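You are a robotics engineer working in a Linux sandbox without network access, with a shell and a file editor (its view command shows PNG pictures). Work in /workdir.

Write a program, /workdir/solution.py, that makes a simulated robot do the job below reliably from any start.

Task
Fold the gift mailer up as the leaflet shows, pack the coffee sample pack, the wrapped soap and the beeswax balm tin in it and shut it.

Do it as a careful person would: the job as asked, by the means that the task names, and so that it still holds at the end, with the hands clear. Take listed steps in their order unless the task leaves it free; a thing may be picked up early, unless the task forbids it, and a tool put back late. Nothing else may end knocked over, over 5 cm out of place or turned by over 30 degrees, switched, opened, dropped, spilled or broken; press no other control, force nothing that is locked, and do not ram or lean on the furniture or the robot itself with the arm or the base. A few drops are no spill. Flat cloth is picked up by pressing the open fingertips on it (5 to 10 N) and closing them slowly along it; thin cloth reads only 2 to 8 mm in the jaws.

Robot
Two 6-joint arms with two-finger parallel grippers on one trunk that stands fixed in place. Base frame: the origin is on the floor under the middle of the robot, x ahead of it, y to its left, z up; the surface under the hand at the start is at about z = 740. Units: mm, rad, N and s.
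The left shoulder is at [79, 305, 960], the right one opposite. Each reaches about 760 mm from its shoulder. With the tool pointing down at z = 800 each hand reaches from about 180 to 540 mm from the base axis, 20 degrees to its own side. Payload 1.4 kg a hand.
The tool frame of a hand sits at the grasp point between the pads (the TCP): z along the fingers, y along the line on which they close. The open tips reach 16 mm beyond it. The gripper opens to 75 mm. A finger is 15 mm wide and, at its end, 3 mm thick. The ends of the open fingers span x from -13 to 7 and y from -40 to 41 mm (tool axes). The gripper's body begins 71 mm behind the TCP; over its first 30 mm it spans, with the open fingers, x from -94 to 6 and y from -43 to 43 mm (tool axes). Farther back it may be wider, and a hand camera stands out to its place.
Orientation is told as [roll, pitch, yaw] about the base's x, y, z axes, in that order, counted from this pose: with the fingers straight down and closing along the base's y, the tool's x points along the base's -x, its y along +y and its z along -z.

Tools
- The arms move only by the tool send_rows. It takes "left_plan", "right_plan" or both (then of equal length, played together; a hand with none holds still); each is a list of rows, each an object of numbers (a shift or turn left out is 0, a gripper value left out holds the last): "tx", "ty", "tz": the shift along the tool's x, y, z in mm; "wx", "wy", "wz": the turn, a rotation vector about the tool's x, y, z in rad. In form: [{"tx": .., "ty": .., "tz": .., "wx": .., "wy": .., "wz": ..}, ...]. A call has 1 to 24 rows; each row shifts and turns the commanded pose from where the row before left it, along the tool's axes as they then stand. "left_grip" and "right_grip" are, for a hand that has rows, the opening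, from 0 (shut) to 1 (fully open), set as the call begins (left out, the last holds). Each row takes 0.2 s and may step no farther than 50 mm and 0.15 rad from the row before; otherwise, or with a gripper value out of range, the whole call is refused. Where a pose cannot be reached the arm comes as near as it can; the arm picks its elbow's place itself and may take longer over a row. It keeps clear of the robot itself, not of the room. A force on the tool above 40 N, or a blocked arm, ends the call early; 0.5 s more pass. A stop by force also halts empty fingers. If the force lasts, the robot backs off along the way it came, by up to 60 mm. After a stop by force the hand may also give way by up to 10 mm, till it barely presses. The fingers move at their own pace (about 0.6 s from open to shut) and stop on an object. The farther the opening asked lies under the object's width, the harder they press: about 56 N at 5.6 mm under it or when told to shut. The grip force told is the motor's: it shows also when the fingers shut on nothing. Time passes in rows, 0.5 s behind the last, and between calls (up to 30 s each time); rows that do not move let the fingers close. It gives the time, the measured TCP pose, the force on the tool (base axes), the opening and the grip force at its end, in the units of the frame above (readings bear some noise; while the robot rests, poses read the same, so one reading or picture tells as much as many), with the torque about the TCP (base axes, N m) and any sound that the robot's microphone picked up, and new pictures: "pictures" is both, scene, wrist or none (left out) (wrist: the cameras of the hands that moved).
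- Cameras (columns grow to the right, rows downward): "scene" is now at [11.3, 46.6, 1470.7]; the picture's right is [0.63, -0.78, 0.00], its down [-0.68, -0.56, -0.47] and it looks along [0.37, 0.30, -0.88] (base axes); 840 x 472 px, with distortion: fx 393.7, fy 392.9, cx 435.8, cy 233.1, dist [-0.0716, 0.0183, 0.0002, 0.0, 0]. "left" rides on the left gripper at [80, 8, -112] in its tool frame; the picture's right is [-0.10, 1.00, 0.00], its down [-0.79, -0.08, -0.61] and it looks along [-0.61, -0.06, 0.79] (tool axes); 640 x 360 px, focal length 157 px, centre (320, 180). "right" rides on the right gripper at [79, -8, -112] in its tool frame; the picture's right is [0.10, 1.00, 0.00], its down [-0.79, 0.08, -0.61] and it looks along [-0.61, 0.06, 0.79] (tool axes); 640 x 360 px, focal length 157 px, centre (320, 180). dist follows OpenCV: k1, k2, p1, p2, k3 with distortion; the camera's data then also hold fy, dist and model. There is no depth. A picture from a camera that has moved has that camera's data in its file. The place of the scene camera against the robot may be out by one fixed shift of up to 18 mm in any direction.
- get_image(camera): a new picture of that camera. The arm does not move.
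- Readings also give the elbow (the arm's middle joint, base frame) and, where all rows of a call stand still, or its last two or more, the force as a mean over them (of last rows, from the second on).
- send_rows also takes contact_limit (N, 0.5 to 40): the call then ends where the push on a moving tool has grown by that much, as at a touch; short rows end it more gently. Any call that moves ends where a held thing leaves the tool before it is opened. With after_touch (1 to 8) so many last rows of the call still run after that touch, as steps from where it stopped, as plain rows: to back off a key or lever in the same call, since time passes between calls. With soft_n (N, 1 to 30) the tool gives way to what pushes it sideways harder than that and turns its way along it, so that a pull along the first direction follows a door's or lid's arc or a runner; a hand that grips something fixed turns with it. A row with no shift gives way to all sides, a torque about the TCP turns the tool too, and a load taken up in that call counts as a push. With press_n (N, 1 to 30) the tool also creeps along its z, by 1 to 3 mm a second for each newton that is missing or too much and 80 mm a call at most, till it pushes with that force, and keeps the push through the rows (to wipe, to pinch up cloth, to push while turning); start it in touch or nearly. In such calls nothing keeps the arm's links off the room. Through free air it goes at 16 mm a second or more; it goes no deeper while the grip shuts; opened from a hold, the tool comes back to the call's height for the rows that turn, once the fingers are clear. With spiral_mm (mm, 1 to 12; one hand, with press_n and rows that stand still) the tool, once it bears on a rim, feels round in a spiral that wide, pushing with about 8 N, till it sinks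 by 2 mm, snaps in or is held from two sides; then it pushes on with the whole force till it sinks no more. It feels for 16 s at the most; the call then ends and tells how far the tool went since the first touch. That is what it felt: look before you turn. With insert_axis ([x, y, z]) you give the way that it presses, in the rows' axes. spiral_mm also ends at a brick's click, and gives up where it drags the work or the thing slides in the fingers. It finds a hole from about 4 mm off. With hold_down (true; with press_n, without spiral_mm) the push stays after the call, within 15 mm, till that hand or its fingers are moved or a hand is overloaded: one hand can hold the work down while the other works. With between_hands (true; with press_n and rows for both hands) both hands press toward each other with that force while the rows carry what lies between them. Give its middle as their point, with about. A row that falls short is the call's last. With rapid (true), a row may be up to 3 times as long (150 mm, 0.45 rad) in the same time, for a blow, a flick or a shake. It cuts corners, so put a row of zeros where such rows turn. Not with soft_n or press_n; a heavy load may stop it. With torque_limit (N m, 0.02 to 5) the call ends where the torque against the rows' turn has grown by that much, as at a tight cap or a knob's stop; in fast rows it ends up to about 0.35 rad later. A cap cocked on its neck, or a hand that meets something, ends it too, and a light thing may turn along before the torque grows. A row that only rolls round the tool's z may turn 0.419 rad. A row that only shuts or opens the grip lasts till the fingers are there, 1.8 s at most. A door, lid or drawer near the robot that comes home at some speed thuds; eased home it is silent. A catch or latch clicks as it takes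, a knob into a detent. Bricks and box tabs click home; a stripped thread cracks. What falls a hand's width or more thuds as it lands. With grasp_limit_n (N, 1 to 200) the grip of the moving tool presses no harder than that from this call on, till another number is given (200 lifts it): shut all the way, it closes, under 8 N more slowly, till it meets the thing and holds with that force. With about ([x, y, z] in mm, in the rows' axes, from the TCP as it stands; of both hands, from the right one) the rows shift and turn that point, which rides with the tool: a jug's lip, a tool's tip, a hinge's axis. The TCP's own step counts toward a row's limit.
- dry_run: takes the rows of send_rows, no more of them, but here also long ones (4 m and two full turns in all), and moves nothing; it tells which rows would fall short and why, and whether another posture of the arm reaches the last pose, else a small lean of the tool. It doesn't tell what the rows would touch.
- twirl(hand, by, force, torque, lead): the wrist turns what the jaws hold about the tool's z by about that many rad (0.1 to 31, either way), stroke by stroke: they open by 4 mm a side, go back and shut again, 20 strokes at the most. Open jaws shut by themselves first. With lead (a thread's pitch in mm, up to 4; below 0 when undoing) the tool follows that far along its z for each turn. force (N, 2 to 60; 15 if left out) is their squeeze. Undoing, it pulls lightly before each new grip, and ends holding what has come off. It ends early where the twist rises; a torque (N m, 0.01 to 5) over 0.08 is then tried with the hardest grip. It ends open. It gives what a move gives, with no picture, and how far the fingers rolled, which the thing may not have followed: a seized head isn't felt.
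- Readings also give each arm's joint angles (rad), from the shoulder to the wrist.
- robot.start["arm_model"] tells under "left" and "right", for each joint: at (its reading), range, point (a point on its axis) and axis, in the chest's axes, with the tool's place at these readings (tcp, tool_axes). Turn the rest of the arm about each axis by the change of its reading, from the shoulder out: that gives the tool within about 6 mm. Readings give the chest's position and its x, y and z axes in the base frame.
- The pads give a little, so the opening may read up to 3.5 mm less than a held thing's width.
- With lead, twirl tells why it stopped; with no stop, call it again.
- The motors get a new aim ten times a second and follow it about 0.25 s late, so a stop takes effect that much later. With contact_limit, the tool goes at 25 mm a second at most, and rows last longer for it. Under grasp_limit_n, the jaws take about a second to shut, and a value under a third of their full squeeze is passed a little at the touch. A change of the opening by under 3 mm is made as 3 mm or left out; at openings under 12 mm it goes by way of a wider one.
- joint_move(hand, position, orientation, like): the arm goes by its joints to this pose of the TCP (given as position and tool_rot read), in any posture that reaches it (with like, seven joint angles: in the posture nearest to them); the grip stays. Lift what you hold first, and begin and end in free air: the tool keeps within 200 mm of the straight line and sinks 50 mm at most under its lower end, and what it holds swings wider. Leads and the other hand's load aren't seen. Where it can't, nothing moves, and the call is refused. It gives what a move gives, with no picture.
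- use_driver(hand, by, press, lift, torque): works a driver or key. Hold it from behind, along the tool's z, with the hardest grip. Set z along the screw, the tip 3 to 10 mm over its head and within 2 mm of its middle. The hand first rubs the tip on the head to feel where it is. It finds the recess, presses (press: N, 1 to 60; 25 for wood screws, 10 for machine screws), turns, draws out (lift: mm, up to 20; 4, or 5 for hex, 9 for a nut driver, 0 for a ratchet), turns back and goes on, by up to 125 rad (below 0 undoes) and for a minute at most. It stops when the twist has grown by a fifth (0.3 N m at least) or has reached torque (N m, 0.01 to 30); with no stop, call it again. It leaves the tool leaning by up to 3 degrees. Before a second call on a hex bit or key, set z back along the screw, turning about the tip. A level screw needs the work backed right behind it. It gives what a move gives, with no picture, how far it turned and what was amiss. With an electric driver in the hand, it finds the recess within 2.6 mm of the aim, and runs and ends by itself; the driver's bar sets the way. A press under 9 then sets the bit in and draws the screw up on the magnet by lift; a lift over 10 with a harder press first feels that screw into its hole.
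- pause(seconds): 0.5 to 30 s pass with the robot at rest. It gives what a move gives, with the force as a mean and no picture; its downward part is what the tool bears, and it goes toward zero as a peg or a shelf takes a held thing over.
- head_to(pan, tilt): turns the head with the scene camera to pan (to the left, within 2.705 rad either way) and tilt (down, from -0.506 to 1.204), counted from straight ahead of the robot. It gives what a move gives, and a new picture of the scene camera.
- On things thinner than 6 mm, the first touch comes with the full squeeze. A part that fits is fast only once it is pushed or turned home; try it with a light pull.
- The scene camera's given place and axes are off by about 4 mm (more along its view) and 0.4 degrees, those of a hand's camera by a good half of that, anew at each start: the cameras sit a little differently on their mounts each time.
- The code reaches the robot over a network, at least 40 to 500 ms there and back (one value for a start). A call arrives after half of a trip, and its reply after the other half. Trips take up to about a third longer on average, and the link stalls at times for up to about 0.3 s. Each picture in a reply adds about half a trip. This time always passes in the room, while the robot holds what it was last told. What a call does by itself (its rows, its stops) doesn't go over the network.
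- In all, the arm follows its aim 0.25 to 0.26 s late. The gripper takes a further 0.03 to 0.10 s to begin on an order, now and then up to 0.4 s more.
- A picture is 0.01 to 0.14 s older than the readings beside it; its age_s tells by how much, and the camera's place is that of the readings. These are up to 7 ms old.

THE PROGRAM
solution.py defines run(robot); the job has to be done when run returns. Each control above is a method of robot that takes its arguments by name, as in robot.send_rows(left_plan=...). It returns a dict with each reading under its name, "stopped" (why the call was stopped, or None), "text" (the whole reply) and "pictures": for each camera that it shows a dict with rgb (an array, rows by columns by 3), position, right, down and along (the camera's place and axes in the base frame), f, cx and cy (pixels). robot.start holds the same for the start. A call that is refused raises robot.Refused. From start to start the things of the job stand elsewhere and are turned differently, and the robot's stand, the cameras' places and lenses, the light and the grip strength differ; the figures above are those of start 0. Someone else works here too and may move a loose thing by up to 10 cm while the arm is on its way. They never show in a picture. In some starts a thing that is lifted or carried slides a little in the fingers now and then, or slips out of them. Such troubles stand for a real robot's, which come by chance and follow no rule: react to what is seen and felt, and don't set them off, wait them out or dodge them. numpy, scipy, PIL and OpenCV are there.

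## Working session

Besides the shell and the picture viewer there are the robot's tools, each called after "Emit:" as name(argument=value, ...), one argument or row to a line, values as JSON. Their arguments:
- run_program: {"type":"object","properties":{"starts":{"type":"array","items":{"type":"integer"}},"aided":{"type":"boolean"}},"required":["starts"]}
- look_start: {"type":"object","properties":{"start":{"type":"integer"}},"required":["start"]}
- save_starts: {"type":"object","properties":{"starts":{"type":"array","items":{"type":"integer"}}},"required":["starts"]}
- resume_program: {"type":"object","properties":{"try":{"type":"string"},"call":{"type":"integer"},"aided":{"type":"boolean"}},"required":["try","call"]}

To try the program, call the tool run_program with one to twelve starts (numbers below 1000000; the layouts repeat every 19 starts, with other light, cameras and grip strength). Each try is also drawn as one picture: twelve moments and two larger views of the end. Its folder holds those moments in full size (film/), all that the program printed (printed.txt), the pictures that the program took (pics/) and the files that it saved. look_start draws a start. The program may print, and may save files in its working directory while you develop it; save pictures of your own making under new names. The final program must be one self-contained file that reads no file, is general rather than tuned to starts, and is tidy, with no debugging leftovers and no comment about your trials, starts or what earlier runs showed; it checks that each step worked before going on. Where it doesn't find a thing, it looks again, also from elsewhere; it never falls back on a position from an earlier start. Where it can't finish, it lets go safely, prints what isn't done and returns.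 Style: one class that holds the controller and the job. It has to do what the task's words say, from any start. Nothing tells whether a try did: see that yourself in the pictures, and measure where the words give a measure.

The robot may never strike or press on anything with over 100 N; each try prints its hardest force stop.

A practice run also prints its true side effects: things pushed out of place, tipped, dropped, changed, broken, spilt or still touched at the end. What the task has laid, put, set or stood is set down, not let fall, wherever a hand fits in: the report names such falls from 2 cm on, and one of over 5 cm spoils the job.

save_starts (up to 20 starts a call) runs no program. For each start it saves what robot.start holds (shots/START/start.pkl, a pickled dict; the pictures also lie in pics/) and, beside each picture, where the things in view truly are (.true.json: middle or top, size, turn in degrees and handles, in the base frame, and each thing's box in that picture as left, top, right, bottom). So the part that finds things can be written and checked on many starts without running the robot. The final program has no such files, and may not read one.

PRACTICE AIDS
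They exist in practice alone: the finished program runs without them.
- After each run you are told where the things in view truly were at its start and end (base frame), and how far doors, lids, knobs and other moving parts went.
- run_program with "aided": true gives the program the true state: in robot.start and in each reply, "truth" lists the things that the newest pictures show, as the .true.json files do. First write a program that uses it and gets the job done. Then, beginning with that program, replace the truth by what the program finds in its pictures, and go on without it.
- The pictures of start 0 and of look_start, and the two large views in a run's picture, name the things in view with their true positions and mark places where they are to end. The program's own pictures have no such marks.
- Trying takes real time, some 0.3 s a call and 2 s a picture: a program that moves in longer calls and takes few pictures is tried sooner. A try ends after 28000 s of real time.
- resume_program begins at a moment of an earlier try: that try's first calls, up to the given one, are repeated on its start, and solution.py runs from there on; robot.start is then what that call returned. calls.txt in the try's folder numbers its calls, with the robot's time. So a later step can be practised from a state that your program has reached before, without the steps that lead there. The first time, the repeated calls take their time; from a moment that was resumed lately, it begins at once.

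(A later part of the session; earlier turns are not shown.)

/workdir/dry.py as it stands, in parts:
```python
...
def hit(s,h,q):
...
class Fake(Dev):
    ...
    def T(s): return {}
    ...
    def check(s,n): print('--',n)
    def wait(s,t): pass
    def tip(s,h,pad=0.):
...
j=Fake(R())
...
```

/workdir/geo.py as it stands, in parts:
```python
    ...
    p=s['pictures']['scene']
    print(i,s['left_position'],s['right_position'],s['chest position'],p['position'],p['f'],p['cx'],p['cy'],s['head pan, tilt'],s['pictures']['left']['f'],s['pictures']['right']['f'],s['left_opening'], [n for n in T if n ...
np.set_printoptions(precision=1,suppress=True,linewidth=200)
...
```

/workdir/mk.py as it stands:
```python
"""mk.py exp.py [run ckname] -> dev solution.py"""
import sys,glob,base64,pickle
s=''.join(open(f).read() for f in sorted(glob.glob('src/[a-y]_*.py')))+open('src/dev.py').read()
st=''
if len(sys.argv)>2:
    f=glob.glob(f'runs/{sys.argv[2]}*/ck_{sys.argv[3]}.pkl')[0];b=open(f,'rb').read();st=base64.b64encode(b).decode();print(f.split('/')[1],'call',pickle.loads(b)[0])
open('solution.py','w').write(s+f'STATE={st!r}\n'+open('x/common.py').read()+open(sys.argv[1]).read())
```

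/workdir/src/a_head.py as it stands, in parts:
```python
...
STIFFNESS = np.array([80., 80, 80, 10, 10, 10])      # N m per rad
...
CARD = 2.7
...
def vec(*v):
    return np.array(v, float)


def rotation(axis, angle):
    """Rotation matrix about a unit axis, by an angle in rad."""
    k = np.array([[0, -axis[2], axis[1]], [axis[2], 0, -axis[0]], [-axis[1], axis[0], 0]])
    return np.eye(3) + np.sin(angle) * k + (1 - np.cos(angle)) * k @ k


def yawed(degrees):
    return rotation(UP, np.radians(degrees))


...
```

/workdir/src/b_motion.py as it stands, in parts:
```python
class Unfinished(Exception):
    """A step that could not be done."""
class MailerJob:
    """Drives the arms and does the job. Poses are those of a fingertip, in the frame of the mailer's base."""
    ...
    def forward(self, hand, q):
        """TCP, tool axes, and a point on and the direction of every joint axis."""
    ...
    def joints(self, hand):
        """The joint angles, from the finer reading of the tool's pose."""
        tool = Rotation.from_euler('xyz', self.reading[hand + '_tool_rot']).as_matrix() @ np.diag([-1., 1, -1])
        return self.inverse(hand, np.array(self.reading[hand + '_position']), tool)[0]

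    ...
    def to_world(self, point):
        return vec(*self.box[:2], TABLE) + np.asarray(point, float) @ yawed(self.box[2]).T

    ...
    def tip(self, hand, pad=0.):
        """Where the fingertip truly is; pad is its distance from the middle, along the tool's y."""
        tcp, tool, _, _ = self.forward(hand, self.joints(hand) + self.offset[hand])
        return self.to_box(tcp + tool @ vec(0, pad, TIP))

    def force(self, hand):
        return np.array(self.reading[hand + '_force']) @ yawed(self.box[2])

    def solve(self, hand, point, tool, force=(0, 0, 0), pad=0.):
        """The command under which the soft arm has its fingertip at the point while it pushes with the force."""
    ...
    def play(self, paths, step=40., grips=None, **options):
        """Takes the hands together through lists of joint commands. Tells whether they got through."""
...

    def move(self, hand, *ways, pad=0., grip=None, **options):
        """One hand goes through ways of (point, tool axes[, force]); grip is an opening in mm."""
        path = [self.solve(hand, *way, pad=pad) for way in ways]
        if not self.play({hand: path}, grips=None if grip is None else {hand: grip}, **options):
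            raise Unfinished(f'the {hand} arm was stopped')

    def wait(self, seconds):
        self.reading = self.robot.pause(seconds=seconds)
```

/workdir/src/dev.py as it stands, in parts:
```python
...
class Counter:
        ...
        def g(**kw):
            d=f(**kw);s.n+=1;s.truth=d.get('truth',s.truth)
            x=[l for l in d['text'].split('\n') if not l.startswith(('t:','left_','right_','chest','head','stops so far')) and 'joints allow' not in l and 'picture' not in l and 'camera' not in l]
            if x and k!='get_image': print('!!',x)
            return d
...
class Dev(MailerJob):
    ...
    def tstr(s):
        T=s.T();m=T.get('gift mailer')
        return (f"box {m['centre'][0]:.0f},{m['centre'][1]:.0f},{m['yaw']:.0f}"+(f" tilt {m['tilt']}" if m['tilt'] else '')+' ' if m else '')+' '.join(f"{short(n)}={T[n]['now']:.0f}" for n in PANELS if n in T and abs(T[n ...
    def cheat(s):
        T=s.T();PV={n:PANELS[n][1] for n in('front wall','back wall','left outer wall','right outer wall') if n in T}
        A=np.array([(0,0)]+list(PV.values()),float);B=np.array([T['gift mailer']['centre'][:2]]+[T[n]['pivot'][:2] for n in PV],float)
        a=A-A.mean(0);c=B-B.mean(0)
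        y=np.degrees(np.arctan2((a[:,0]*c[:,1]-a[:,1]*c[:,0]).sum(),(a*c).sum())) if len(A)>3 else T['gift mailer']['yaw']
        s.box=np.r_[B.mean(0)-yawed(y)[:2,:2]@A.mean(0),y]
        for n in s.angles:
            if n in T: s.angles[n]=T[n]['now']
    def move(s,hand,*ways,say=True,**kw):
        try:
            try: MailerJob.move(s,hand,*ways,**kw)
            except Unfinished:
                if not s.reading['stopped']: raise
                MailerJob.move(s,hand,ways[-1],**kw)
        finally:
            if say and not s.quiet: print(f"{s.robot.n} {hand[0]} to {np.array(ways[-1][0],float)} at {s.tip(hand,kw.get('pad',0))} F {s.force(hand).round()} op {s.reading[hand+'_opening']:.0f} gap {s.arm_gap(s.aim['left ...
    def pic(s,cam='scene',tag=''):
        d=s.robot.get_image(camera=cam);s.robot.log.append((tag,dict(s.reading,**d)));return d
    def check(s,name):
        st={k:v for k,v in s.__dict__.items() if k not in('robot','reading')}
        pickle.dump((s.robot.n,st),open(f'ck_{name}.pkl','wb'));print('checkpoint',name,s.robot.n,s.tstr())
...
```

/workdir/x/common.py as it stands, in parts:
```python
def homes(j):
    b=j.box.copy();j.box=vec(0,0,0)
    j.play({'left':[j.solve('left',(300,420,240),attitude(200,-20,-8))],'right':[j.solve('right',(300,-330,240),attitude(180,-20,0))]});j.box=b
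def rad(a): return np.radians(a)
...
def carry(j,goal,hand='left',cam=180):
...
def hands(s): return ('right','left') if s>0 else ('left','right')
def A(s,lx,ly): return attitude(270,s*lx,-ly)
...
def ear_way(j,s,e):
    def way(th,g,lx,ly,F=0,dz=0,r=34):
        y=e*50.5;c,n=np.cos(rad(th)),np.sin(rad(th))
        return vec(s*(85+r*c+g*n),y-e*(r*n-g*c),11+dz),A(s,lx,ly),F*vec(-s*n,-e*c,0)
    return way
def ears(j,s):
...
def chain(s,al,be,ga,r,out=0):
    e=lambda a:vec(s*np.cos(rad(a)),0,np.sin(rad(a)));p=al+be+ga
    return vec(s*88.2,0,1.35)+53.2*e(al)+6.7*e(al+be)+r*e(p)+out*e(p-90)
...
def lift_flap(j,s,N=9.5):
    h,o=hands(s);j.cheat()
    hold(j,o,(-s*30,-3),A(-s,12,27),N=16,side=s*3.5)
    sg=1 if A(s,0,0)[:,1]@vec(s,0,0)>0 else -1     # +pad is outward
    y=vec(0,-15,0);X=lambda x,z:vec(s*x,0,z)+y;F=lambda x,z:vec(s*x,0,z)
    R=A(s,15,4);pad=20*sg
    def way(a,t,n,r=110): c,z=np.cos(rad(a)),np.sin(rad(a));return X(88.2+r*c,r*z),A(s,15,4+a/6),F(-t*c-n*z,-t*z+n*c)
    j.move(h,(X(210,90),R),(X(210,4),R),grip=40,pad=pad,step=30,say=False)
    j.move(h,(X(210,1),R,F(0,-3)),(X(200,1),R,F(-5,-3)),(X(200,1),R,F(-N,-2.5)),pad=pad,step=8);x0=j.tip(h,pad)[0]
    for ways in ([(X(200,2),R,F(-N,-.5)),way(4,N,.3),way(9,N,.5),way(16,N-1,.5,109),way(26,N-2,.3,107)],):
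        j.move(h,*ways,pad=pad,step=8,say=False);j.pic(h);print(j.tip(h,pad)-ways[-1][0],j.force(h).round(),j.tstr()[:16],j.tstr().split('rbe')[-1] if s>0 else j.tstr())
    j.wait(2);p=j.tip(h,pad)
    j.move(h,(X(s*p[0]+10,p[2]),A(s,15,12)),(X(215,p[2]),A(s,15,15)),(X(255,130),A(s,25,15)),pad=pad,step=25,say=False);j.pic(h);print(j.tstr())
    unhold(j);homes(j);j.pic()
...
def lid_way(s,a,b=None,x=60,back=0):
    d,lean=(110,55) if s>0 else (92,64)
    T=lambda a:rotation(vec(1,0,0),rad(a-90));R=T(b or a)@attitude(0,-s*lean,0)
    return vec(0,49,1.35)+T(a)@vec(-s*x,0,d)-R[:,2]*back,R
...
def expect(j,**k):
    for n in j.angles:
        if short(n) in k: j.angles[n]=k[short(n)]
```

View /workdir/runs/061_start17/film.png

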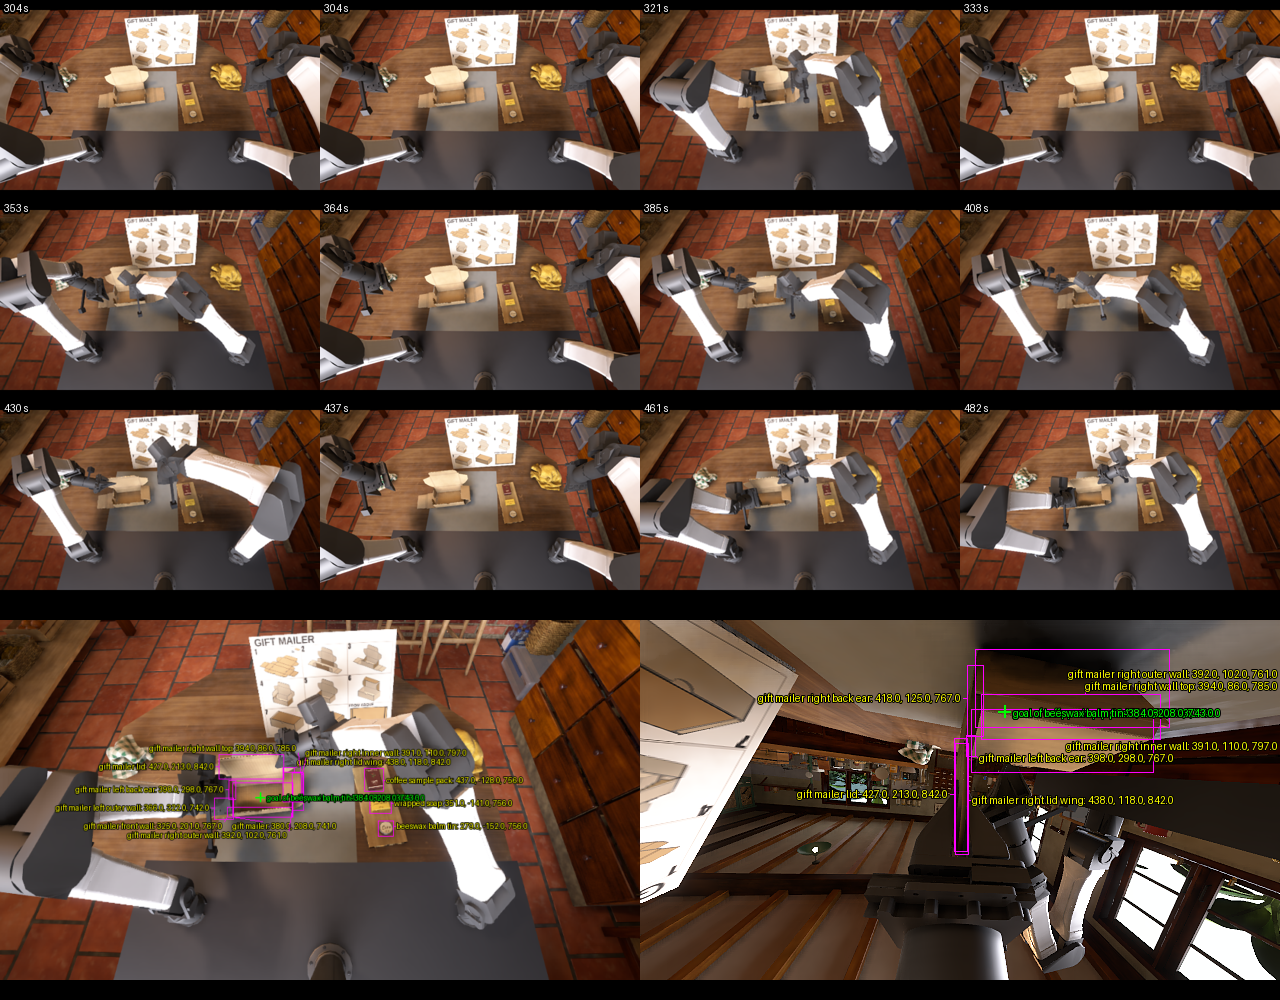

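View /workdir/start0/pics/000_scene.png

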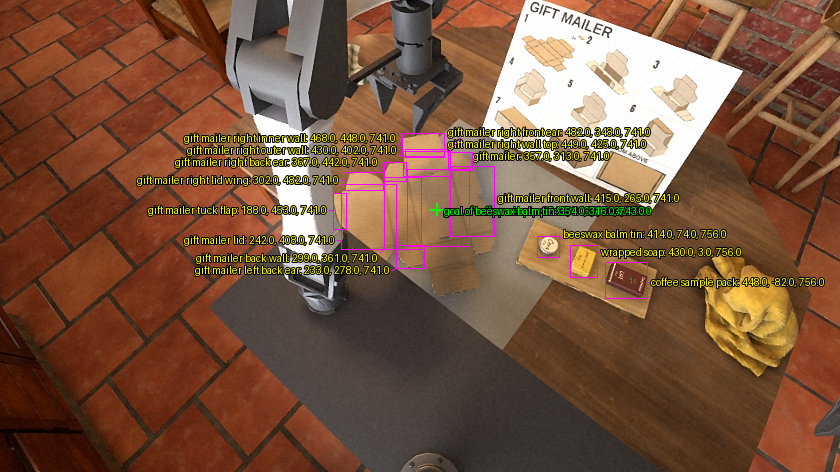

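```bash
cd /workdir
python - <<'E'
s=open('src/b_motion.py').read()
old=s[s.index("    def move(self, hand, *ways"):s.index("    def wait(self")]
new='''    def move(self, hand, *ways, pad=0., grip=None, **options):
        """One hand goes through ways of (point, tool axes[, force]); grip is an opening in mm."""
        path = [self.solve(hand, *way, pad=pad) for way in ways]
        grips = None if grip is None else {hand: grip}
        for _ in range(2):
            if self.play({hand: path}, grips=grips, **options):
                return
            path = path[np.argmin(np.linalg.norm(np.array(path) - self.aim[hand], axis=1)):]
        raise Unfinished(f'the {hand} arm was stopped')

    def steer(self, hand, point, tool, force=(0, 0, 0), pad=0., within=1.5, most=3., tries=3, **options):
        """Goes to a pose, then makes up for what the soft arm falls short by, with so many newtons at most."""
        extra = np.zeros(3)
        for _ in range(tries):
            self.move(hand, (point, tool, force + extra), pad=pad, **options)
            error = point - self.tip(hand, pad)
            if np.linalg.norm(error) < within:
                break
            _, _, points, axes = self.forward(hand, self.joints(hand))
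            levers = np.cross(axes, self.to_world(point) - points) @ yawed(self.box[2])
            extra += np.linalg.solve(levers.T @ (levers / STIFFNESS[:, None]) / 1000, error)
            extra *= min(1, most / np.linalg.norm(extra))
        return error

'''
open('src/b_motion.py','w').write(s.replace(old,new))
d=open('src/dev.py').read()
d=d.replace('''            try: MailerJob.move(s,hand,*ways,**kw)
            except Unfinished:
                if not s.reading['stopped']: raise
                MailerJob.move(s,hand,ways[-1],**kw)
''','''            MailerJob.move(s,hand,*ways,**kw)
''').replace("def move(s,hand,*ways,say=True","def move(s,hand,*ways,say=False")
d=d.replace("    def pic(s,cam","""    def steer(s,hand,*a,**k):
        e=MailerJob.steer(s,hand,*a,**k)
        if not s.quiet: print(' steer',np.array(a[0],float),'err',e)
        return e
    def pic(s,cam""")
open('src/dev.py','w').write(d)
E
cat > x/e.py <<'E'
def crack(j,s,N=15):
    h,o=hands(s);j.cheat();sg=-1 if (A(s,0,0)[:,1]@vec(s,0,0))>0 else 1
    att=lambda a:rotation(vec(0,1,0),-s*rad(a))@A(s,0,25);w=72;pad=sg*w/2
    P=vec(s*141.5,0,CARD)
    j.move(h,(P+[s*30,-40,200],att(-10)),(P+[0,0,70],att(-3)),pad=pad,grip=w,step=30,grasp_limit_n=200)
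    j.steer(h,P+[0,0,6],att(-3),pad=pad,step=20)
    M=P-att(-3)[:,1]*pad
    j.move(h,(M-[0,0,1],att(-3)),(M,att(-3),(0,0,-4)),(M,att(-3),(0,0,-N)),step=8);print(j.tip(h,pad),j.tip(h,-pad))
    j.move(h,(M,att(-3),(0,0,-N)),grip=0,grasp_limit_n=18);j.wait(.6)
    w=j.reading[h+'_opening'];pad=sg*w/2;P=j.tip(h,pad);print('grip',w,P,j.tip(h,-pad));P[2]=CARD
    j.move(h,*[(P,att(a),(0,0,-N-2)) for a in np.linspace(-3,42,16)[1:]],pad=pad);j.pic(h);print(' rocked',j.tstr(),j.reading[h+'_opening'],j.tip(h,pad))
    j.wait(3)
    j.move(h,(P+[0,0,1],att(42)),pad=pad,grip=72,grasp_limit_n=200)
    j.move(h,(P+[0,0,30],att(42)),(P+[0,0,70],att(10)),(P+[s*30,-40,200],att(-10)),pad=pad);homes(j);j.pic();print(' rest',j.tstr())
def main(j):
    carry(j,(410,215,-83));homes(j);j.pic();j.check('B');expect(j,fw=85,bw=78,tf=26)
    crack(j,1);crack(j,-1);j.check('cracked')
    ears(j,1);ears(j,-1);j.check('ears')
E
python mk.py x/e.py 036 walls && python dry.py
```

```text
036_start17 call 80
-- B
REACH right [152.4  -0.    2.7] -11 [ 53.  87.  14.  82. 128.  40.]
REACH right [152.4  -0.    2.7] -27 [ 54.  87.  14.  84. 130.  41.]
REACH right [152.4  -0.    2.7] -42 [ 54.  88.  14.  86. 132.  42.]
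REACH right [152.4  -0.    2.7] -59 [ 55.  89.  14.  89. 134.  43.]
REACH right [152.4  -0.    2.7] -76 [ 55.  89.  14.  91. 136.  45.]
REACH right [152.4  -0.    3.7] -76 [ 55.  89.  14.  92. 136.  45.]
REACH right [152.4  -0.   32.7] -78 [ 55.  86.  14.  95. 136.  45.]
-- cracked
-- ears
```

```bash
cd /workdir && sed -i "s/h,o=hands(s);j.cheat();sg=-1 if (A(s,0,0)/h='left';j.cheat();sg=-1 if (A(s,0,0)/" x/e.py && python mk.py x/e.py 036 walls && CLEAR=8 python dry.py
```

```text
036_start17 call 80
-- B
HIT ['left'] [array([161.,  -7.,  30.])] (2, 'lid:finger', 14, np.float64(1.0))
HIT ['left'] [array([161.,  -7.,  31.])] (1, 'back wall:finger', 0, np.float64(0.0))
HIT ['left'] [array([210., -47., 213.])] (1, 'back wall:finger', 0, np.float64(0.0))
HIT ['left'] [array([-161.,   -7.,   30.])] (2, 'lid:finger', 14, np.float64(1.0))
HIT ['left'] [array([-161.,   -7.,   31.])] (1, 'back wall:finger', 0, np.float64(0.0))
HIT ['left'] [array([-210.,  -47.,  213.])] (1, 'back wall:finger', 0, np.float64(0.0))
-- cracked
HIT ['right'] [array([73., 17., 20.])] (2, 'right lid wing:finger', 2, np.float64(1.0))
HIT ['right'] [array([166.,   5., 101.])] (2, 'right lid wing:finger', 0, np.float64(0.0))
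HIT ['left'] [array([-73.,  17.,  20.])] (2, 'left lid wing:finger', 2, np.float64(1.0))
HIT ['left'] [array([-166.,    5.,  101.])] (2, 'left lid wing:finger', 0, np.float64(0.0))
-- ears
```

```bash
cd /workdir && sed -i "s/@A(s,0,25);w=72/@A(s,0,27);w=72/; s/P=vec(s\*141.5,0,CARD)/P=vec(s*141.5,-4,CARD)/" x/e.py && python mk.py x/e.py 036 walls && CLEAR=8 python dry.py
```

```text
036_start17 call 80
-- B
HIT ['left'] [array([162., -11.,  30.])] (2, 'front wall:body', 14, np.float64(1.0))
HIT ['left'] [array([162., -11.,  31.])] (2, 'front wall:finger', 0, np.float64(0.0))
HIT ['left'] [array([210., -51., 212.])] (2, 'front wall:finger', 0, np.float64(0.0))
HIT ['left'] [array([-162.,  -11.,   30.])] (2, 'front wall:body', 14, np.float64(1.0))
HIT ['left'] [array([-162.,  -11.,   31.])] (1, 'front wall:finger', 0, np.float64(0.0))
HIT ['left'] [array([-210.,  -51.,  212.])] (2, 'front wall:finger', 0, np.float64(0.0))
-- cracked
HIT ['right'] [array([73., 17., 20.])] (2, 'right lid wing:finger', 2, np.float64(1.0))
HIT ['right'] [array([166.,   5., 101.])] (2, 'right lid wing:finger', 0, np.float64(0.0))
HIT ['left'] [array([-73.,  17.,  20.])] (2, 'left lid wing:finger', 2, np.float64(1.0))
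HIT ['left'] [array([-166.,    5.,  101.])] (2, 'left lid wing:finger', 0, np.float64(0.0))
-- ears
```

```bash
cd /workdir && cat > /tmp/t.py <<'E'
import sys;sys.argv=['x'];src=open('dry.py').read().replace("main(j)\n","");exec(src)
j.box=vec(410,215,-83);expect(j,fw=85,bw=78,tf=26);j.reading['left_opening']=50
for s in(1,-1):
  for y0 in(-22,-4,15):
    o=[]
    for ly in(5,12,18,24,30):
        sg=-1 if (A(s,0,0)[:,1]@vec(s,0,0))>0 else 1
        c=min(hit(j,'left',MailerJob.solve(j,'left',vec(s*152,y0,3),rotation(vec(0,1,0),-s*rad(a))@A(s,0,ly),pad=sg*25)) for a in(0,20,30,38))
        o.append(c)
    print(s,y0,o)
E
python /tmp/t.py
```

```text
1 -22 [(-11, 'tuck flap:arm'), (2, 'back wall:finger'), (-1, 'front wall:finger'), (0, 'front wall:finger'), (0, 'front wall:finger')]
1 -4 [(-15, 'tuck flap:arm'), (-6, 'tuck flap:arm'), (-1, 'right lid wing:finger'), (6, 'lid:finger'), (-1, 'front wall:finger')]
1 15 [(-25, 'tuck flap:arm'), (-11, 'tuck flap:arm'), (-2, 'tuck flap:arm'), (-1, 'right lid wing:finger'), (-1, 'lid:finger')]
-1 -22 [(-33, 'tuck flap:arm'), (-16, 'tuck flap:arm'), (-1, 'front wall:finger'), (0, 'front wall:finger'), (0, 'front wall:finger')]
-1 -4 [(-22, 'tuck flap:arm'), (-33, 'tuck flap:arm'), (-13, 'tuck flap:arm'), (6, 'lid:finger'), (-1, 'front wall:finger')]
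-1 15 [(-25, 'tuck flap:arm'), (-20, 'tuck flap:arm'), (-30, 'tuck flap:arm'), (-11, 'tuck flap:arm'), (-1, 'lid:finger')]
```

```bash
cd /workdir && sed -i "s/@A(s,0,27);w=72/@A(s,0,24);w=72/; s/np.linspace(-3,42,16)/np.linspace(-3,39,15)/; s/att(42)/att(39)/g" x/e.py && python mk.py x/e.py 036 walls && CLEAR=4 python dry.py
```

```text
036_start17 call 80
-- B
-- cracked
HIT ['right'] [array([73., 17., 20.])] (2, 'right lid wing:finger', 2, np.float64(1.0))
HIT ['right'] [array([166.,   5., 101.])] (2, 'right lid wing:finger', 0, np.float64(0.0))
HIT ['left'] [array([-73.,  17.,  20.])] (2, 'left lid wing:finger', 2, np.float64(1.0))
HIT ['left'] [array([-166.,    5.,  101.])] (2, 'left lid wing:finger', 0, np.float64(0.0))
-- ears
```

Emit:
resume_program(
  try="036_start17",
  call=80,
  aided=true,
)

```text
start 17: the program ran to its end; ended at 372 s after 70 calls; force stops 0; side effects: none; picture: runs/062_start17/film.png
truly, at the start (base frame, mm): gift mailer middle [367.0, 133.0, 741.0], turned -81.0 degrees; coffee sample pack middle [437.0, -128.0, 756.0], turned -81.0 degrees; gift mailer inside top [371.0, 134.0, 743.0], turned -81.0 degrees; wrapped soap middle [351.0, -141.0, 756.0], turned -81.0 degrees; beeswax balm tin middle [279.0, -152.0, 756.0], turned -81.0 degrees; goods board middle [363.0, -139.0, 744.0], turned -81.0 degrees; gift mailer front wall middle [293.0, 122.0, 741.0], turned to 0.0 degrees (shut 90.0, open 0.0); gift mailer right inner wall middle [393.0, -39.0, 741.0], turned to 0.0 degrees (shut 90.0, open 0.0); gift mailer right front ear middle [310.0, 17.0, 741.0], turned to -0.0 degrees (shut 90.0, open 0.0); gift mailer right wall top middle [389.0, -10.0, 741.0], turned to -0.0 degrees (shut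 90.0, open 0.0); gift mailer left front ear middle [278.0, 227.0, 741.0], turned to -0.0 degrees (shut 90.0, open 0.0); gift mailer right outer wall middle [384.0, 19.0, 741.0], turned to -0.0 degrees (shut 90.0, open 0.0); gift mailer left outer wall middle [349.0, 247.0, 741.0], turned to -0.0 degrees (shut 90.0, open 0.0); gift mailer left wall top middle [345.0, 276.0, 741.0], turned to -0.0 degrees (shut 90.0, open 0.0); gift mailer back wall middle [442.0, 144.0, 741.0], turned to -0.0 degrees (shut 90.0, open 0.0); gift mailer right back ear middle [456.0, 39.0, 741.0], turned to 0.0 degrees (shut 90.0, open 0.0)
truly, at the end (base frame, mm): gift mailer middle [412.0, 218.0, 741.0], turned -83.0 degrees; coffee sample pack middle [437.0, -128.0, 756.0], turned -81.0 degrees; gift mailer inside top [416.0, 219.0, 743.0], turned -83.0 degrees; wrapped soap middle [351.0, -141.0, 756.0], turned -81.0 degrees; beeswax balm tin middle [279.0, -152.0, 756.0], turned -81.0 degrees; gift mailer left lid wing middle [477.0, 323.0, 838.0], turned to 0.1 degrees (shut 90.0, open 0.0); gift mailer left front ear middle [370.0, 302.0, 769.0], turned to 82.6 degrees (shut 90.0, open 0.0); gift mailer left inner wall middle [391.0, 391.0, 742.0], turned to 0.1 degrees (shut 90.0, open 0.0); gift mailer left wall top middle [394.0, 362.0, 742.0], turned to -0.0 degrees (shut 90.0, open 0.0); gift mailer left back ear middle [437.0, 310.0, 771.0], turned to 82.4 degrees (shut 90.0, open 0.0); gift mailer left outer wall middle [398.0, 333.0, 742.0], turned to 0.0 degrees (shut 90.0, open 0.0); gift mailer tuck flap middle [499.0, 229.0, 906.0], turned to 25.2 degrees (shut 90.0, open 0.0); gift mailer front wall middle [359.0, 212.0, 767.0], turned to 81.8 degrees (shut 90.0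, open 0.0); gift mailer lid middle [489.0, 228.0, 838.0], turned to -0.6 degrees (shut 90.0, open 0.0); goods board middle [363.0, -139.0, 744.0], turned -81.0 degrees; yellow t-shirt middle [537.0, -385.0, 773.0], its own corners (two of the hem, then the upper outer ends) [[540.0, -451.0, 741.0], [542.0, -395.0, 741.0], [635.0, -357.0, 741.0], [459.0, -443.0, 746.0]], the middle of its top edge [543.0, -303.0, 742.0], 20% lying open
truly, parts that move: gift mailer front wall turns from 90 (shut) to 0 (open) degrees: 0 at the start, 0 to 143.2 on the way, 81.8 at the end; gift mailer right inner wall turns from 90 (shut) to 0 (open) degrees: 0 at the start, 0 to 0.2 on the way, 0.1 at the end; gift mailer right front ear turns from 90 (shut) to 0 (open) degrees: -0 at the start, -14.1 to 136.6 on the way, 78 at the end; gift mailer right wall top turns from 90 (shut) to 0 (open) degrees: -0 at the start, -0.2 to 0.1 on the way, -0.1 at the end; gift mailer left front ear turns from 90 (shut) to 0 (open) degrees: -0 at the start, -14.1 to 142.9 on the way, 82.6 at the end; gift mailer right outer wall turns from 90 (shut) to 0 (open) degrees: -0 at the start, -0 to 0.7 on the way, 0 at the end; gift mailer left outer wall turns from 90 (shut) to 0 (open) degrees: -0 at the start, -0 to -0 on the way, 0 at the end; gift mailer left wall top turns from 90 (shut) to 0 (open) degrees: -0 at the start, -0.5 to -0 on the way, -0 at the end
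pinch 2.5
checkpoint B 88 box 411,215,-83 fw=85 tf=25
 steer [141.5  -4.    8.7] err [-0.6 -1.1 -1.7]
[142.3  -6.3   6.1] [214.2  -6.1   3.6]
grip 0.0 [190.3  -4.1   6.3] [190.3  -4.1   6.3]
 rocked box 412,210,-83 fw=85 bw=76 tf=25 0.0 [187.9  -6.    3.8]
 rest box 412,212,-83 fw=85 tf=25
 steer [-141.5   -4.     8.7] err [-0.5  1.   0.9]
[-142.6   -7.1    4.3] [-214.5   -6.9    2. ]
grip 42.8 [-165.5   -5.4    4. ] [-208.3   -6.5    2.4]
 rocked box 410,220,-83 fw=85 bw=76 tf=25 0.0 [-151.5   -6.9   -7.6]
 rest box 411,219,-83 fw=85 tf=25
checkpoint cracked 116 box 411,219,-83 fw=85 tf=25
[-1.1 -1.9  3.4] [-2.  5. -1.] box 411,219,-83 fw=83 bw=76 rfe=136
[-2.5  6.6 10.1] [-1.  3.  0.] box 411,219,-83 fw=83 bw=69 rfe=80 rbe=141
box 411,219,-83 fw=83 tf=25
[-0.5 -4.2 -1.9] [-2.  2. -0.] box 411,219,-83 fw=84 bw=69 lfe=143 rfe=78 rbe=82
[-0.9  1.7  1.7] [-1. -1.  2.] box 411,218,-83 fw=82 bw=74 lfe=84 lbe=141 rfe=78 rbe=82
box 412,218,-83 fw=82 tf=25 lfe=83 lbe=82
checkpoint ears 150 box 412,218,-83 fw=82 tf=25 lfe=83 lbe=82
```

```bash
cd /workdir
cat > x/f.py <<'E'
def take_lid(j,s,N=5):
    h,o=hands(s);a=j.angles['back wall']
    j.move(o,lid_way(s,a,back=100),lid_way(s,a,back=50),grip=50,step=30)
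    j.steer(o,*lid_way(s,a),step=20)
    j.move(o,lid_way(s,a),grip=0,grasp_limit_n=200);j.wait(.5)
    j.steer(o,*lid_way(s,a),vec(0,0,-N),step=8,within=3);j.pic(o);print(j.tstr(),j.reading[o+'_opening'])
def drop_lid(j,s,a):
    h,o=hands(s)
    j.move(o,lid_way(s,a));j.move(o,lid_way(s,a),grip=50);j.move(o,lid_way(s,a,back=100))
def ears2(j,s):
    h,o=hands(s)
    w=ear_way(j,s,-1)
    def go(*ways):
        j.move(h,*ways,step=12,say=False);j.pic(h);print(j.tip(h)-ways[-1][0],j.force(h).round(),j.tstr())
    j.move(h,w(0,30,48,7,dz=90),w(0,30,48,7),grip=0,step=30,say=False)
    j.move(h,w(0,19,48,9),w(30,9,48,12,.7),w(60,5,45,15,1),step=12,say=False)
    go(w(90,4,42,15,1.1),w(115,6,42,15,1.2),w(140,8,42,15,1.3));j.wait(5)
    j.move(h,w(115,6,42,15,1),w(85,6,42,15),w(60,12,45,15),w(40,12,45,15,r=60),step=25,say=False)
    w=ear_way(j,s,1)
    j.move(h,w(0,-10,48,8,dz=5,r=75),w(0,26,48,5,r=70),w(0,26,48,5),step=30,say=False)
    j.move(h,w(0,13,48,5),w(30,8,48,12,.7),w(60,7,45,22,1),step=12,say=False)
    go(w(90,4,42,30,1.1,r=33),w(115,4,40,34,1.3,r=32),w(140,5,40,36,1.5,r=32));j.wait(5)
    j.move(h,w(115,4,40,32,1,r=32),w(85,6,42,30,r=32),w(60,14,45,25),w(40,14,45,20,r=60),w(40,14,45,20,dz=80,r=80),step=25,say=False);j.pic(h);print(j.tstr())
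def side(j,s):
    h,o=hands(s);sg=1 if A(s,0,0)[:,1]@vec(s,0,0)>0 else -1;a=j.angles['back wall']
    X=lambda x,z:vec(s*x,-20,z);F=lambda x,z:vec(s*x,0,z)
    def W(al,fi,r,lx,ly,n,t=0): p=rad(al+fi);return chain(s,al,fi*.7,fi*.3,r,2)+(0,-18,0),A(s,lx,ly),F(-n*np.sin(p)+t*np.cos(p),n*np.cos(p)+t*np.sin(p))
    def go(*w,**k): j.move(h,*w,say=False,**k);j.pic(h);print(j.tip(h,k.get('pad',0))-w[-1][0],j.force(h).round(),j.reading[h+'_opening'],j.tstr())
    j.move(h,(X(235,130),A(s,30,15)),(X(230,40),A(s,40,15)),pad=-3*sg,grip=0,step=30)
    j.steer(h,X(222,8),A(s,50,15),pad=-3*sg)
    P,R=lid_way(s,a);j.steer(o,P+[0,0,25],R,step=10,within=3);j.pic(h);print('lifted',j.tstr(),{k:v['centre'][2] for k,v in j.T().items() if 'inner' in k})
    go((X(183,8),A(s,50,15)),pad=-3*sg,step=15)
    go((X(183,25),A(s,48,15)),pad=-3*sg,step=15)
    j.move(o,(P,R),(P,R,(0,0,-3)),step=10);j.steer(o,*lid_way(s,92),vec(0,0,-6),step=8,within=3);j.pic(h);print(j.tstr());j.cheat();expect(j,bw=89,l=3)
    go(W(20,10,36,45,15,.7),W(50,16,38,42,18,1),W(75,20,38,35,28,1.2),W(90,30,36,32,34,1.8),pad=-3*sg,step=15)
    go(W(90,55,35,28,38,2.7),pad=-28*sg,grip=50,step=10)
    go(W(90,75,35,26,40,3.5),W(90,92,35,22,40,3.7,.5),pad=-28*sg,step=10)
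    for op,x,z,l,n in((46,94,34,10,4.5),(39,92,25,3,4.5),(28,91,17,0,4.5)):
        go((vec(s*x,(15-z)*.6+5,z),A(s,l,40),F(-1,-n)),pad=op/2*sg,grip=op,step=8)
    j.check('straddle%d'%s)
    j.move(h,(vec(s*85,5,17),A(s,0,40),F(0,-4)),grip=0,grasp_limit_n=25,step=8);j.wait(1);j.wallx=j.tip(h)[0];j.pic(h);print(j.tstr(),j.tip(h),j.reading[h+'_opening'],j.reading[h+'_grip_force'])
    j.move(h,(vec(s*85,5,10),A(s,0,40),F(0,-14)),grip=0,grasp_limit_n=8,step=8);j.wait(1);j.pic(h);print(j.tstr(),j.tip(h),j.reading[h+'_opening'],j.reading[h+'_grip_force'])
def main(j):
    j.cheat();a=j.angles['back wall']
    take_lid(j,1);ears2(j,1);drop_lid(j,1,a);homes(j);j.pic();j.cheat();print(j.tstr())
    take_lid(j,-1);ears2(j,-1);j.check('ears');side(j,-1)
E
python mk.py x/f.py 062 B && sed -i "s/    def wait(s,t): pass/    def wait(s,t): pass\n    def steer(s,h,p,R,f=(0,0,0),pad=0.,within=0,most=0,tries=0,**k): s.move(h,(p,R,f),pad=pad,**k);return np.zeros(3)/" dry.py && python dry.py
```

```text
062_start17 call 88
REACH left [-141.9   84.9  164.8] -23 [-30.  71.  36. 111.  45.  57.]
REACH left [-101.    78.8  136.8] -6 [-26.  63.  57.  94.  43.  62.]
HIT ['left'] [array([-73.,  75., 118.])] (-1, 'lid:finger', 0, np.float64(0.0))
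HIT ['left'] [array([-73.,  75., 118.])] (-1, 'lid:finger', 0, np.float64(0.0))
HIT ['left'] [array([-73.,  75., 118.])] (-1, 'lid:finger', 0, np.float64(0.0))
REACH left [-141.9   84.9  164.8] -23 [-30.  71.  36. 111.  45.  57.]
HIT ['right'] [array([74., 70., 98.])] (-1, 'lid:finger', 0, np.float64(0.0))
HIT ['right'] [array([74., 70., 98.])] (-1, 'lid:finger', 0, np.float64(0.0))
-- ears
HIT ['right'] [array([ 74.,  70., 123.])] (-1, 'lid:finger', 0, np.float64(0.0))
HIT ['right'] [array([74., 70., 98.])] (-1, 'lid:finger', 0, np.float64(1.0))
HIT ['right'] [array([ 74.,  46., 100.])] (-1, 'lid:finger', 0, np.float64(0.0))
-- straddle-1
```

```bash
cd /workdir && python - <<'E'
s=open('x/f.py').read()
a=s.index('def take_lid');b=s.index('def ears2')
s=s[:a]+'''def take_lid(j,s,N=6):
    h,o=hands(s);a=j.angles['back wall']
    j.move(o,lid_way(s,a,95,back=100),lid_way(s,a+3,92,back=50),grip=60,step=30)
    j.steer(o,*lid_way(s,a+5,90),step=20)
    j.move(o,lid_way(s,90),grip=0,grasp_limit_n=200,step=8);j.wait(.5);expect(j,bw=89,l=3)
    j.steer(o,*lid_way(s,92),vec(0,0,-N),step=8,within=3);j.pic(o);print(j.tstr(),j.reading[o+'_opening']);j.cheat()
def drop_lid(j,s):
    h,o=hands(s)
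    j.move(o,lid_way(s,92));j.move(o,lid_way(s,90),grip=60);j.move(o,lid_way(s,90,93,back=100))
'''+s[b:]
s=s.replace("drop_lid(j,1,a)","drop_lid(j,1)").replace("P,R=lid_way(s,a);j.steer(o,P+[0,0,25]","P,R=lid_way(s,92);j.steer(o,P+[0,0,32]")
s=s.replace("X=lambda x,z:vec(s*x,-20,z)","X=lambda x,z:vec(s*x,0,z)")
s=s.replace("go(w(90,4,42,30,1.1,r=33),w(115,4,40,34,1.3,r=32),w(140,5,40,36,1.5,r=32))","go(w(90,4,42,33,1.1,r=33),w(115,4,40,40,1.3,r=32),w(140,5,40,44,1.5,r=32))").replace("w(115,4,40,32,1,r=32),w(85,6,42,30,r=32)","w(115,4,40,40,1,r=32),w(85,6,42,33,r=32)")
open('x/f.py','w').write(s)
E
python mk.py x/f.py 062 B && python dry.py
```

```text
062_start17 call 88
REACH left [-141.9   67.6  165.9] 1 [-32.  55.  66.  87.  40.  49.]
HIT ['left'] [array([-73.,  49., 121.])] (-1, 'left lid wing:finger', 0, np.float64(0.0))
HIT ['left'] [array([-73.,  45., 121.])] (-1, 'left lid wing:finger', 0, np.float64(0.0))
HIT ['right'] [array([ 75., -26.,  22.])] (-1, 'right lid wing:finger', 1, np.float64(1.0))
HIT ['right'] [array([150., -25.,  22.])] (-1, 'right lid wing:finger', 0, np.float64(0.0))
HIT ['right'] [array([73., 16., 19.])] (-1, 'right lid wing:finger', 0, np.float64(1.0))
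HIT ['right'] [array([166.,   5., 101.])] (-1, 'right lid wing:finger', 0, np.float64(1.0))
REACH left [-141.9   46.   168.6] 1 [-34.  51.  73.  87.  42.  48.]
HIT ['right'] [array([ 74.,  49., 100.])] (-1, 'lid:finger', 0, np.float64(1.0))
HIT ['right'] [array([ 74.,  46., 100.])] (-1, 'lid:finger', 0, np.float64(0.0))
HIT ['left'] [array([-75., -26.,  22.])] (-1, 'left lid wing:body', 2, np.float64(0.5))
HIT ['left'] [array([-150.,  -25.,   22.])] (-1, 'left lid wing:body', 0, np.float64(0.5))
HIT ['left'] [array([-73.,  16.,  19.])] (-1, 'left lid wing:finger', 1, np.float64(0.1))
HIT ['left'] [array([-166.,    5.,  101.])] (-1, 'left lid wing:finger', 0, np.float64(0.4))
-- ears
HIT ['right'] [array([ 74.,  46., 132.])] (-1, 'tuck flap:finger', 0, np.float64(1.0))
HIT ['right'] [array([ 74.,  46., 100.])] (-1, 'tuck flap:finger', 0, np.float64(0.0))
-- straddle-1
```

```bash
cd /workdir && python - <<'E'
s=open('x/f.py').read()
s=s[:s.index('def main')]+'''def main(j):
    j.cheat();take_lid(j,-1);side(j,-1)
'''
s=s.replace("lid_way(s,a,95,back=100)","lid_way(s,a,97,back=100)").replace("lid_way(s,90,93,back=100)","lid_way(s,90,96,back=100)")
open('x/f.py','w').write(s)
E
python mk.py x/f.py 062 ears && python dry.py
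```

```text
062_start17 call 150
HIT ['right'] [array([ 74.,  49., 100.])] (-1, 'right lid wing:finger', 0, np.float64(0.0))
HIT ['right'] [array([ 74.,  46., 100.])] (-1, 'lid:finger', 0, np.float64(0.0))
HIT ['right'] [array([ 74.,  46., 132.])] (-1, 'tuck flap:finger', 0, np.float64(1.0))
HIT ['right'] [array([ 74.,  46., 100.])] (-1, 'tuck flap:finger', 0, np.float64(0.0))
-- straddle-1
```

Emit:
resume_program(
  try="062_start17",
  call=150,
  aided=true,
)

```text
start 17: the program ran to its end; ended at 428 s after 44 calls; force stops 0; side effects: parcel box lid is still touched; parcel box right dust is still touched; parcel box left side is still touched; parcel box left inner is still touched; parcel box front is still touched; picture: runs/063_start17/film.png
truly, at the start (base frame, mm): gift mailer middle [367.0, 133.0, 741.0], turned -81.0 degrees; coffee sample pack middle [437.0, -128.0, 756.0], turned -81.0 degrees; gift mailer inside top [371.0, 134.0, 743.0], turned -81.0 degrees; wrapped soap middle [351.0, -141.0, 756.0], turned -81.0 degrees; beeswax balm tin middle [279.0, -152.0, 756.0], turned -81.0 degrees; goods board middle [363.0, -139.0, 744.0], turned -81.0 degrees; gift mailer front wall middle [293.0, 122.0, 741.0], turned to 0.0 degrees (shut 90.0, open 0.0); gift mailer right inner wall middle [393.0, -39.0, 741.0], turned to 0.0 degrees (shut 90.0, open 0.0); gift mailer right front ear middle [310.0, 17.0, 741.0], turned to -0.0 degrees (shut 90.0, open 0.0); gift mailer right wall top middle [389.0, -10.0, 741.0], turned to -0.0 degrees (shut 90.0, open 0.0); gift mailer left front ear middle [278.0, 227.0, 741.0], turned to -0.0 degrees (shut 90.0, open 0.0); gift mailer right outer wall middle [384.0, 19.0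, 741.0], turned to -0.0 degrees (shut 90.0, open 0.0); gift mailer left outer wall middle [349.0, 247.0, 741.0], turned to -0.0 degrees (shut 90.0, open 0.0); gift mailer left wall top middle [345.0, 276.0, 741.0], turned to -0.0 degrees (shut 90.0, open 0.0); gift mailer back wall middle [442.0, 144.0, 741.0], turned to -0.0 degrees (shut 90.0, open 0.0); gift mailer right back ear middle [456.0, 39.0, 741.0], turned to 0.0 degrees (shut 90.0, open 0.0)
truly, at the end (base frame, mm): gift mailer middle [398.0, 212.0, 741.0], turned -84.0 degrees; coffee sample pack middle [437.0, -128.0, 756.0], turned -81.0 degrees; gift mailer inside top [402.0, 213.0, 743.0], turned -84.0 degrees; wrapped soap middle [351.0, -141.0, 756.0], turned -81.0 degrees; beeswax balm tin middle [279.0, -152.0, 756.0], turned -81.0 degrees; gift mailer left front ear middle [358.0, 294.0, 769.0], turned to 89.6 degrees (shut 90.0, open 0.0); gift mailer right lid wing middle [458.0, 122.0, 842.0], turned to 0.7 degrees (shut 90.0, open 0.0); gift mailer left outer wall middle [388.0, 300.0, 768.0], turned to 90.2 degrees (shut 90.0, open 0.0); gift mailer left inner wall middle [389.0, 294.0, 771.0], turned to 109.8 degrees (shut 90.0, open 0.0); gift mailer left wall top middle [389.0, 297.0, 796.0], turned to 70.4 degrees (shut 90.0, open 0.0); gift mailer right back ear middle [436.0, 128.0, 767.0], turned to 82.0 degrees (shut 90.0, open 0.0); gift mailer lid middle [447.0, 218.0, 842.0], turned to 1.9 degrees (shut 90.0, open 0.0); gift mailer front wall middle [346.0, 207.0, 768.0], turned to 83.3 degrees (shut 90.0, open 0.0); gift mailer back wall middle [447.0, 218.0, 768.0], turned to 88.8 degrees (shut 90.0, open 0.0); gift mailer right front ear middle [377.0, 120.0, 769.0],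 turned to 78.0 degrees (shut 90.0, open 0.0); gift mailer tuck flap middle [437.0, 217.0, 910.0], turned to 25.2 degrees (shut 90.0, open 0.0)
truly, parts that move: gift mailer front wall turns from 90 (shut) to 0 (open) degrees: 0 at the start, 0 to 88.5 on the way, 83.3 at the end; gift mailer right inner wall turns from 90 (shut) to 0 (open) degrees: 0 at the start, 0 to 0.2 on the way, 0.1 at the end; gift mailer right front ear turns from 90 (shut) to 0 (open) degrees: -0 at the start, -1 to 136.6 on the way, 78 at the end; gift mailer right wall top turns from 90 (shut) to 0 (open) degrees: -0 at the start, -0.2 to 0.1 on the way, -0 at the end; gift mailer left front ear turns from 90 (shut) to 0 (open) degrees: -0 at the start, -1 to 142.9 on the way, 89.6 at the end; gift mailer right outer wall turns from 90 (shut) to 0 (open) degrees: -0 at the start, -0 to 0.7 on the way, 0.7 at the end; gift mailer left outer wall turns from 90 (shut) to 0 (open) degrees: -0 at the start, -0 to 90.5 on the way, 90.2 at the end; gift mailer left wall top turns from 90 (shut) to 0 (open) degrees: -0 at the start, -0.5 to 90.5 on the way, 70.4 at the end
 steer [60.  60.2 92.7] err [0.7 0.4 0. ]
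 steer [60.  45.8 93.3] err [-2.3  2.5  8.5]
box 405,216,-83 fw=82 bw=89 l=2 tf=25 rfe=78 rbe=82 2.2
 steer [-222.    0.    8.] err [-0.1 -0.  -1.1]
 steer [ 60.   45.8 125.3] err [ 0.5 -0.1 -1.4]
lifted box 405,218,-83 tilt 19 bw=72 tf=25 rfe=78 rbe=82 {'left inner wall': 769.0}
[-4.8  1.7  0.8] [-4.  2. -1.] 0.0 box 405,218,-83 tilt 19 bw=72 tf=25 lfe=83 rfe=78 rbe=82
[-4.2 -0.6 -4.4] [-4.  3. -3.] 0.0 box 407,218,-83 tilt 20 bw=72 tf=25 lfe=83 lbe=82 low=5 lwt=2 liw=2 rbe=82
 steer [60.  45.8 93.3] err [-3.   2.4  8.4]
box 400,213,-84 bw=90 tf=25 lbe=82 low=9 lwt=6 liw=5 rfe=78 rbe=82
[-5.  -1.5 -2.1] [-4.  4.  0.] 0.0 box 398,212,-83 bw=89 l=2 lfe=90 lbe=90 low=90 lwt=14 liw=11 rfe=78 rbe=82
[ 4.1 -4.2  3.5] [-2.  0.  2.] 49.7 box 398,212,-83 fw=82 bw=89 l=2 lfe=90 lbe=90 low=90 lwt=43 liw=13 rbe=82
[ 0.9 -6.9 -2.7] [-0. -1.  4.] 49.7 box 398,212,-83 fw=82 bw=89 l=2 lfe=90 lbe=90 low=90 lwt=83 liw=14 rbe=82
[  2.7 -13.8  -6.8] [-1. -3.  3.] 45.7 box 398,212,-83 fw=83 bw=89 l=2 lfe=90 lbe=90 low=90 lwt=88 liw=35 rbe=82
[  1.4 -17.2  -8.3] [-1. -2.  2.] 38.9 box 398,212,-83 fw=83 bw=89 l=2 lfe=90 lbe=90 low=90 lwt=90 liw=54 rbe=82
[ -0.6 -19.6  -9.3] [-0. -2.  3.] 26.3 box 398,212,-83 fw=83 bw=89 l=2 lfe=89 lbe=89 low=90 lwt=90 liw=70 rfe=78 rbe=82
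checkpoint straddle-1 188 box 398,212,-83 fw=83 bw=89 l=2 lfe=89 lbe=89 low=90 lwt=90 liw=70 rfe=78 rbe=82
box 398,212,-84 fw=83 bw=89 l=2 lfe=90 lbe=90 low=90 lwt=70 liw=110 rfe=78 rbe=82 [-86.8 -14.7   7. ] 8.6 39.3
box 398,212,-84 fw=83 bw=89 l=2 lfe=90 lbe=90 low=90 lwt=70 liw=110 rfe=78 rbe=82 [-87.6 -16.1   5.1] 8.6 39.1
```

```bash
cd /workdir
python - <<'E'
s=open('x/f.py').read()
s=s[:s.index('def main')]+'''def main(j):
    s=-1;h,o=hands(s);R=A(s,0,38)
    def say(): j.pic(h);print(j.tstr(),j.tip(h),j.reading[h+'_opening'],j.reading[h+'_grip_force'],j.force(h))
    P=vec(s*85,6,22)
    j.steer(h,P,R,vec(0,0,-1),step=8);say()
    j.move(h,(P,R,(0,0,-1)),grip=8.3,grasp_limit_n=200);j.wait(1);say()
    for n in (6,10,14,18,22):
        j.move(h,(P-(0,0,n/3),R,(0,0,-n)),step=8);j.wait(1);say()
        if j.angles and 'click' in j.reading['text']: break
'''
open('x/g.py','w').write(s)
E
python mk.py x/g.py 063 straddle-1 && python dry.py
```

```text
063_start17 call 188
HIT ['left'] [array([-85.,  -4.,  35.])] (-1, 'front wall:finger', 0, np.float64(0.0))
GUARD ['left'] [array([-85.,   6.,  16.])] arm 90 platform 14
GUARD ['left'] [array([-85. ,   6. ,  14.7])] arm 96 platform 14
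```

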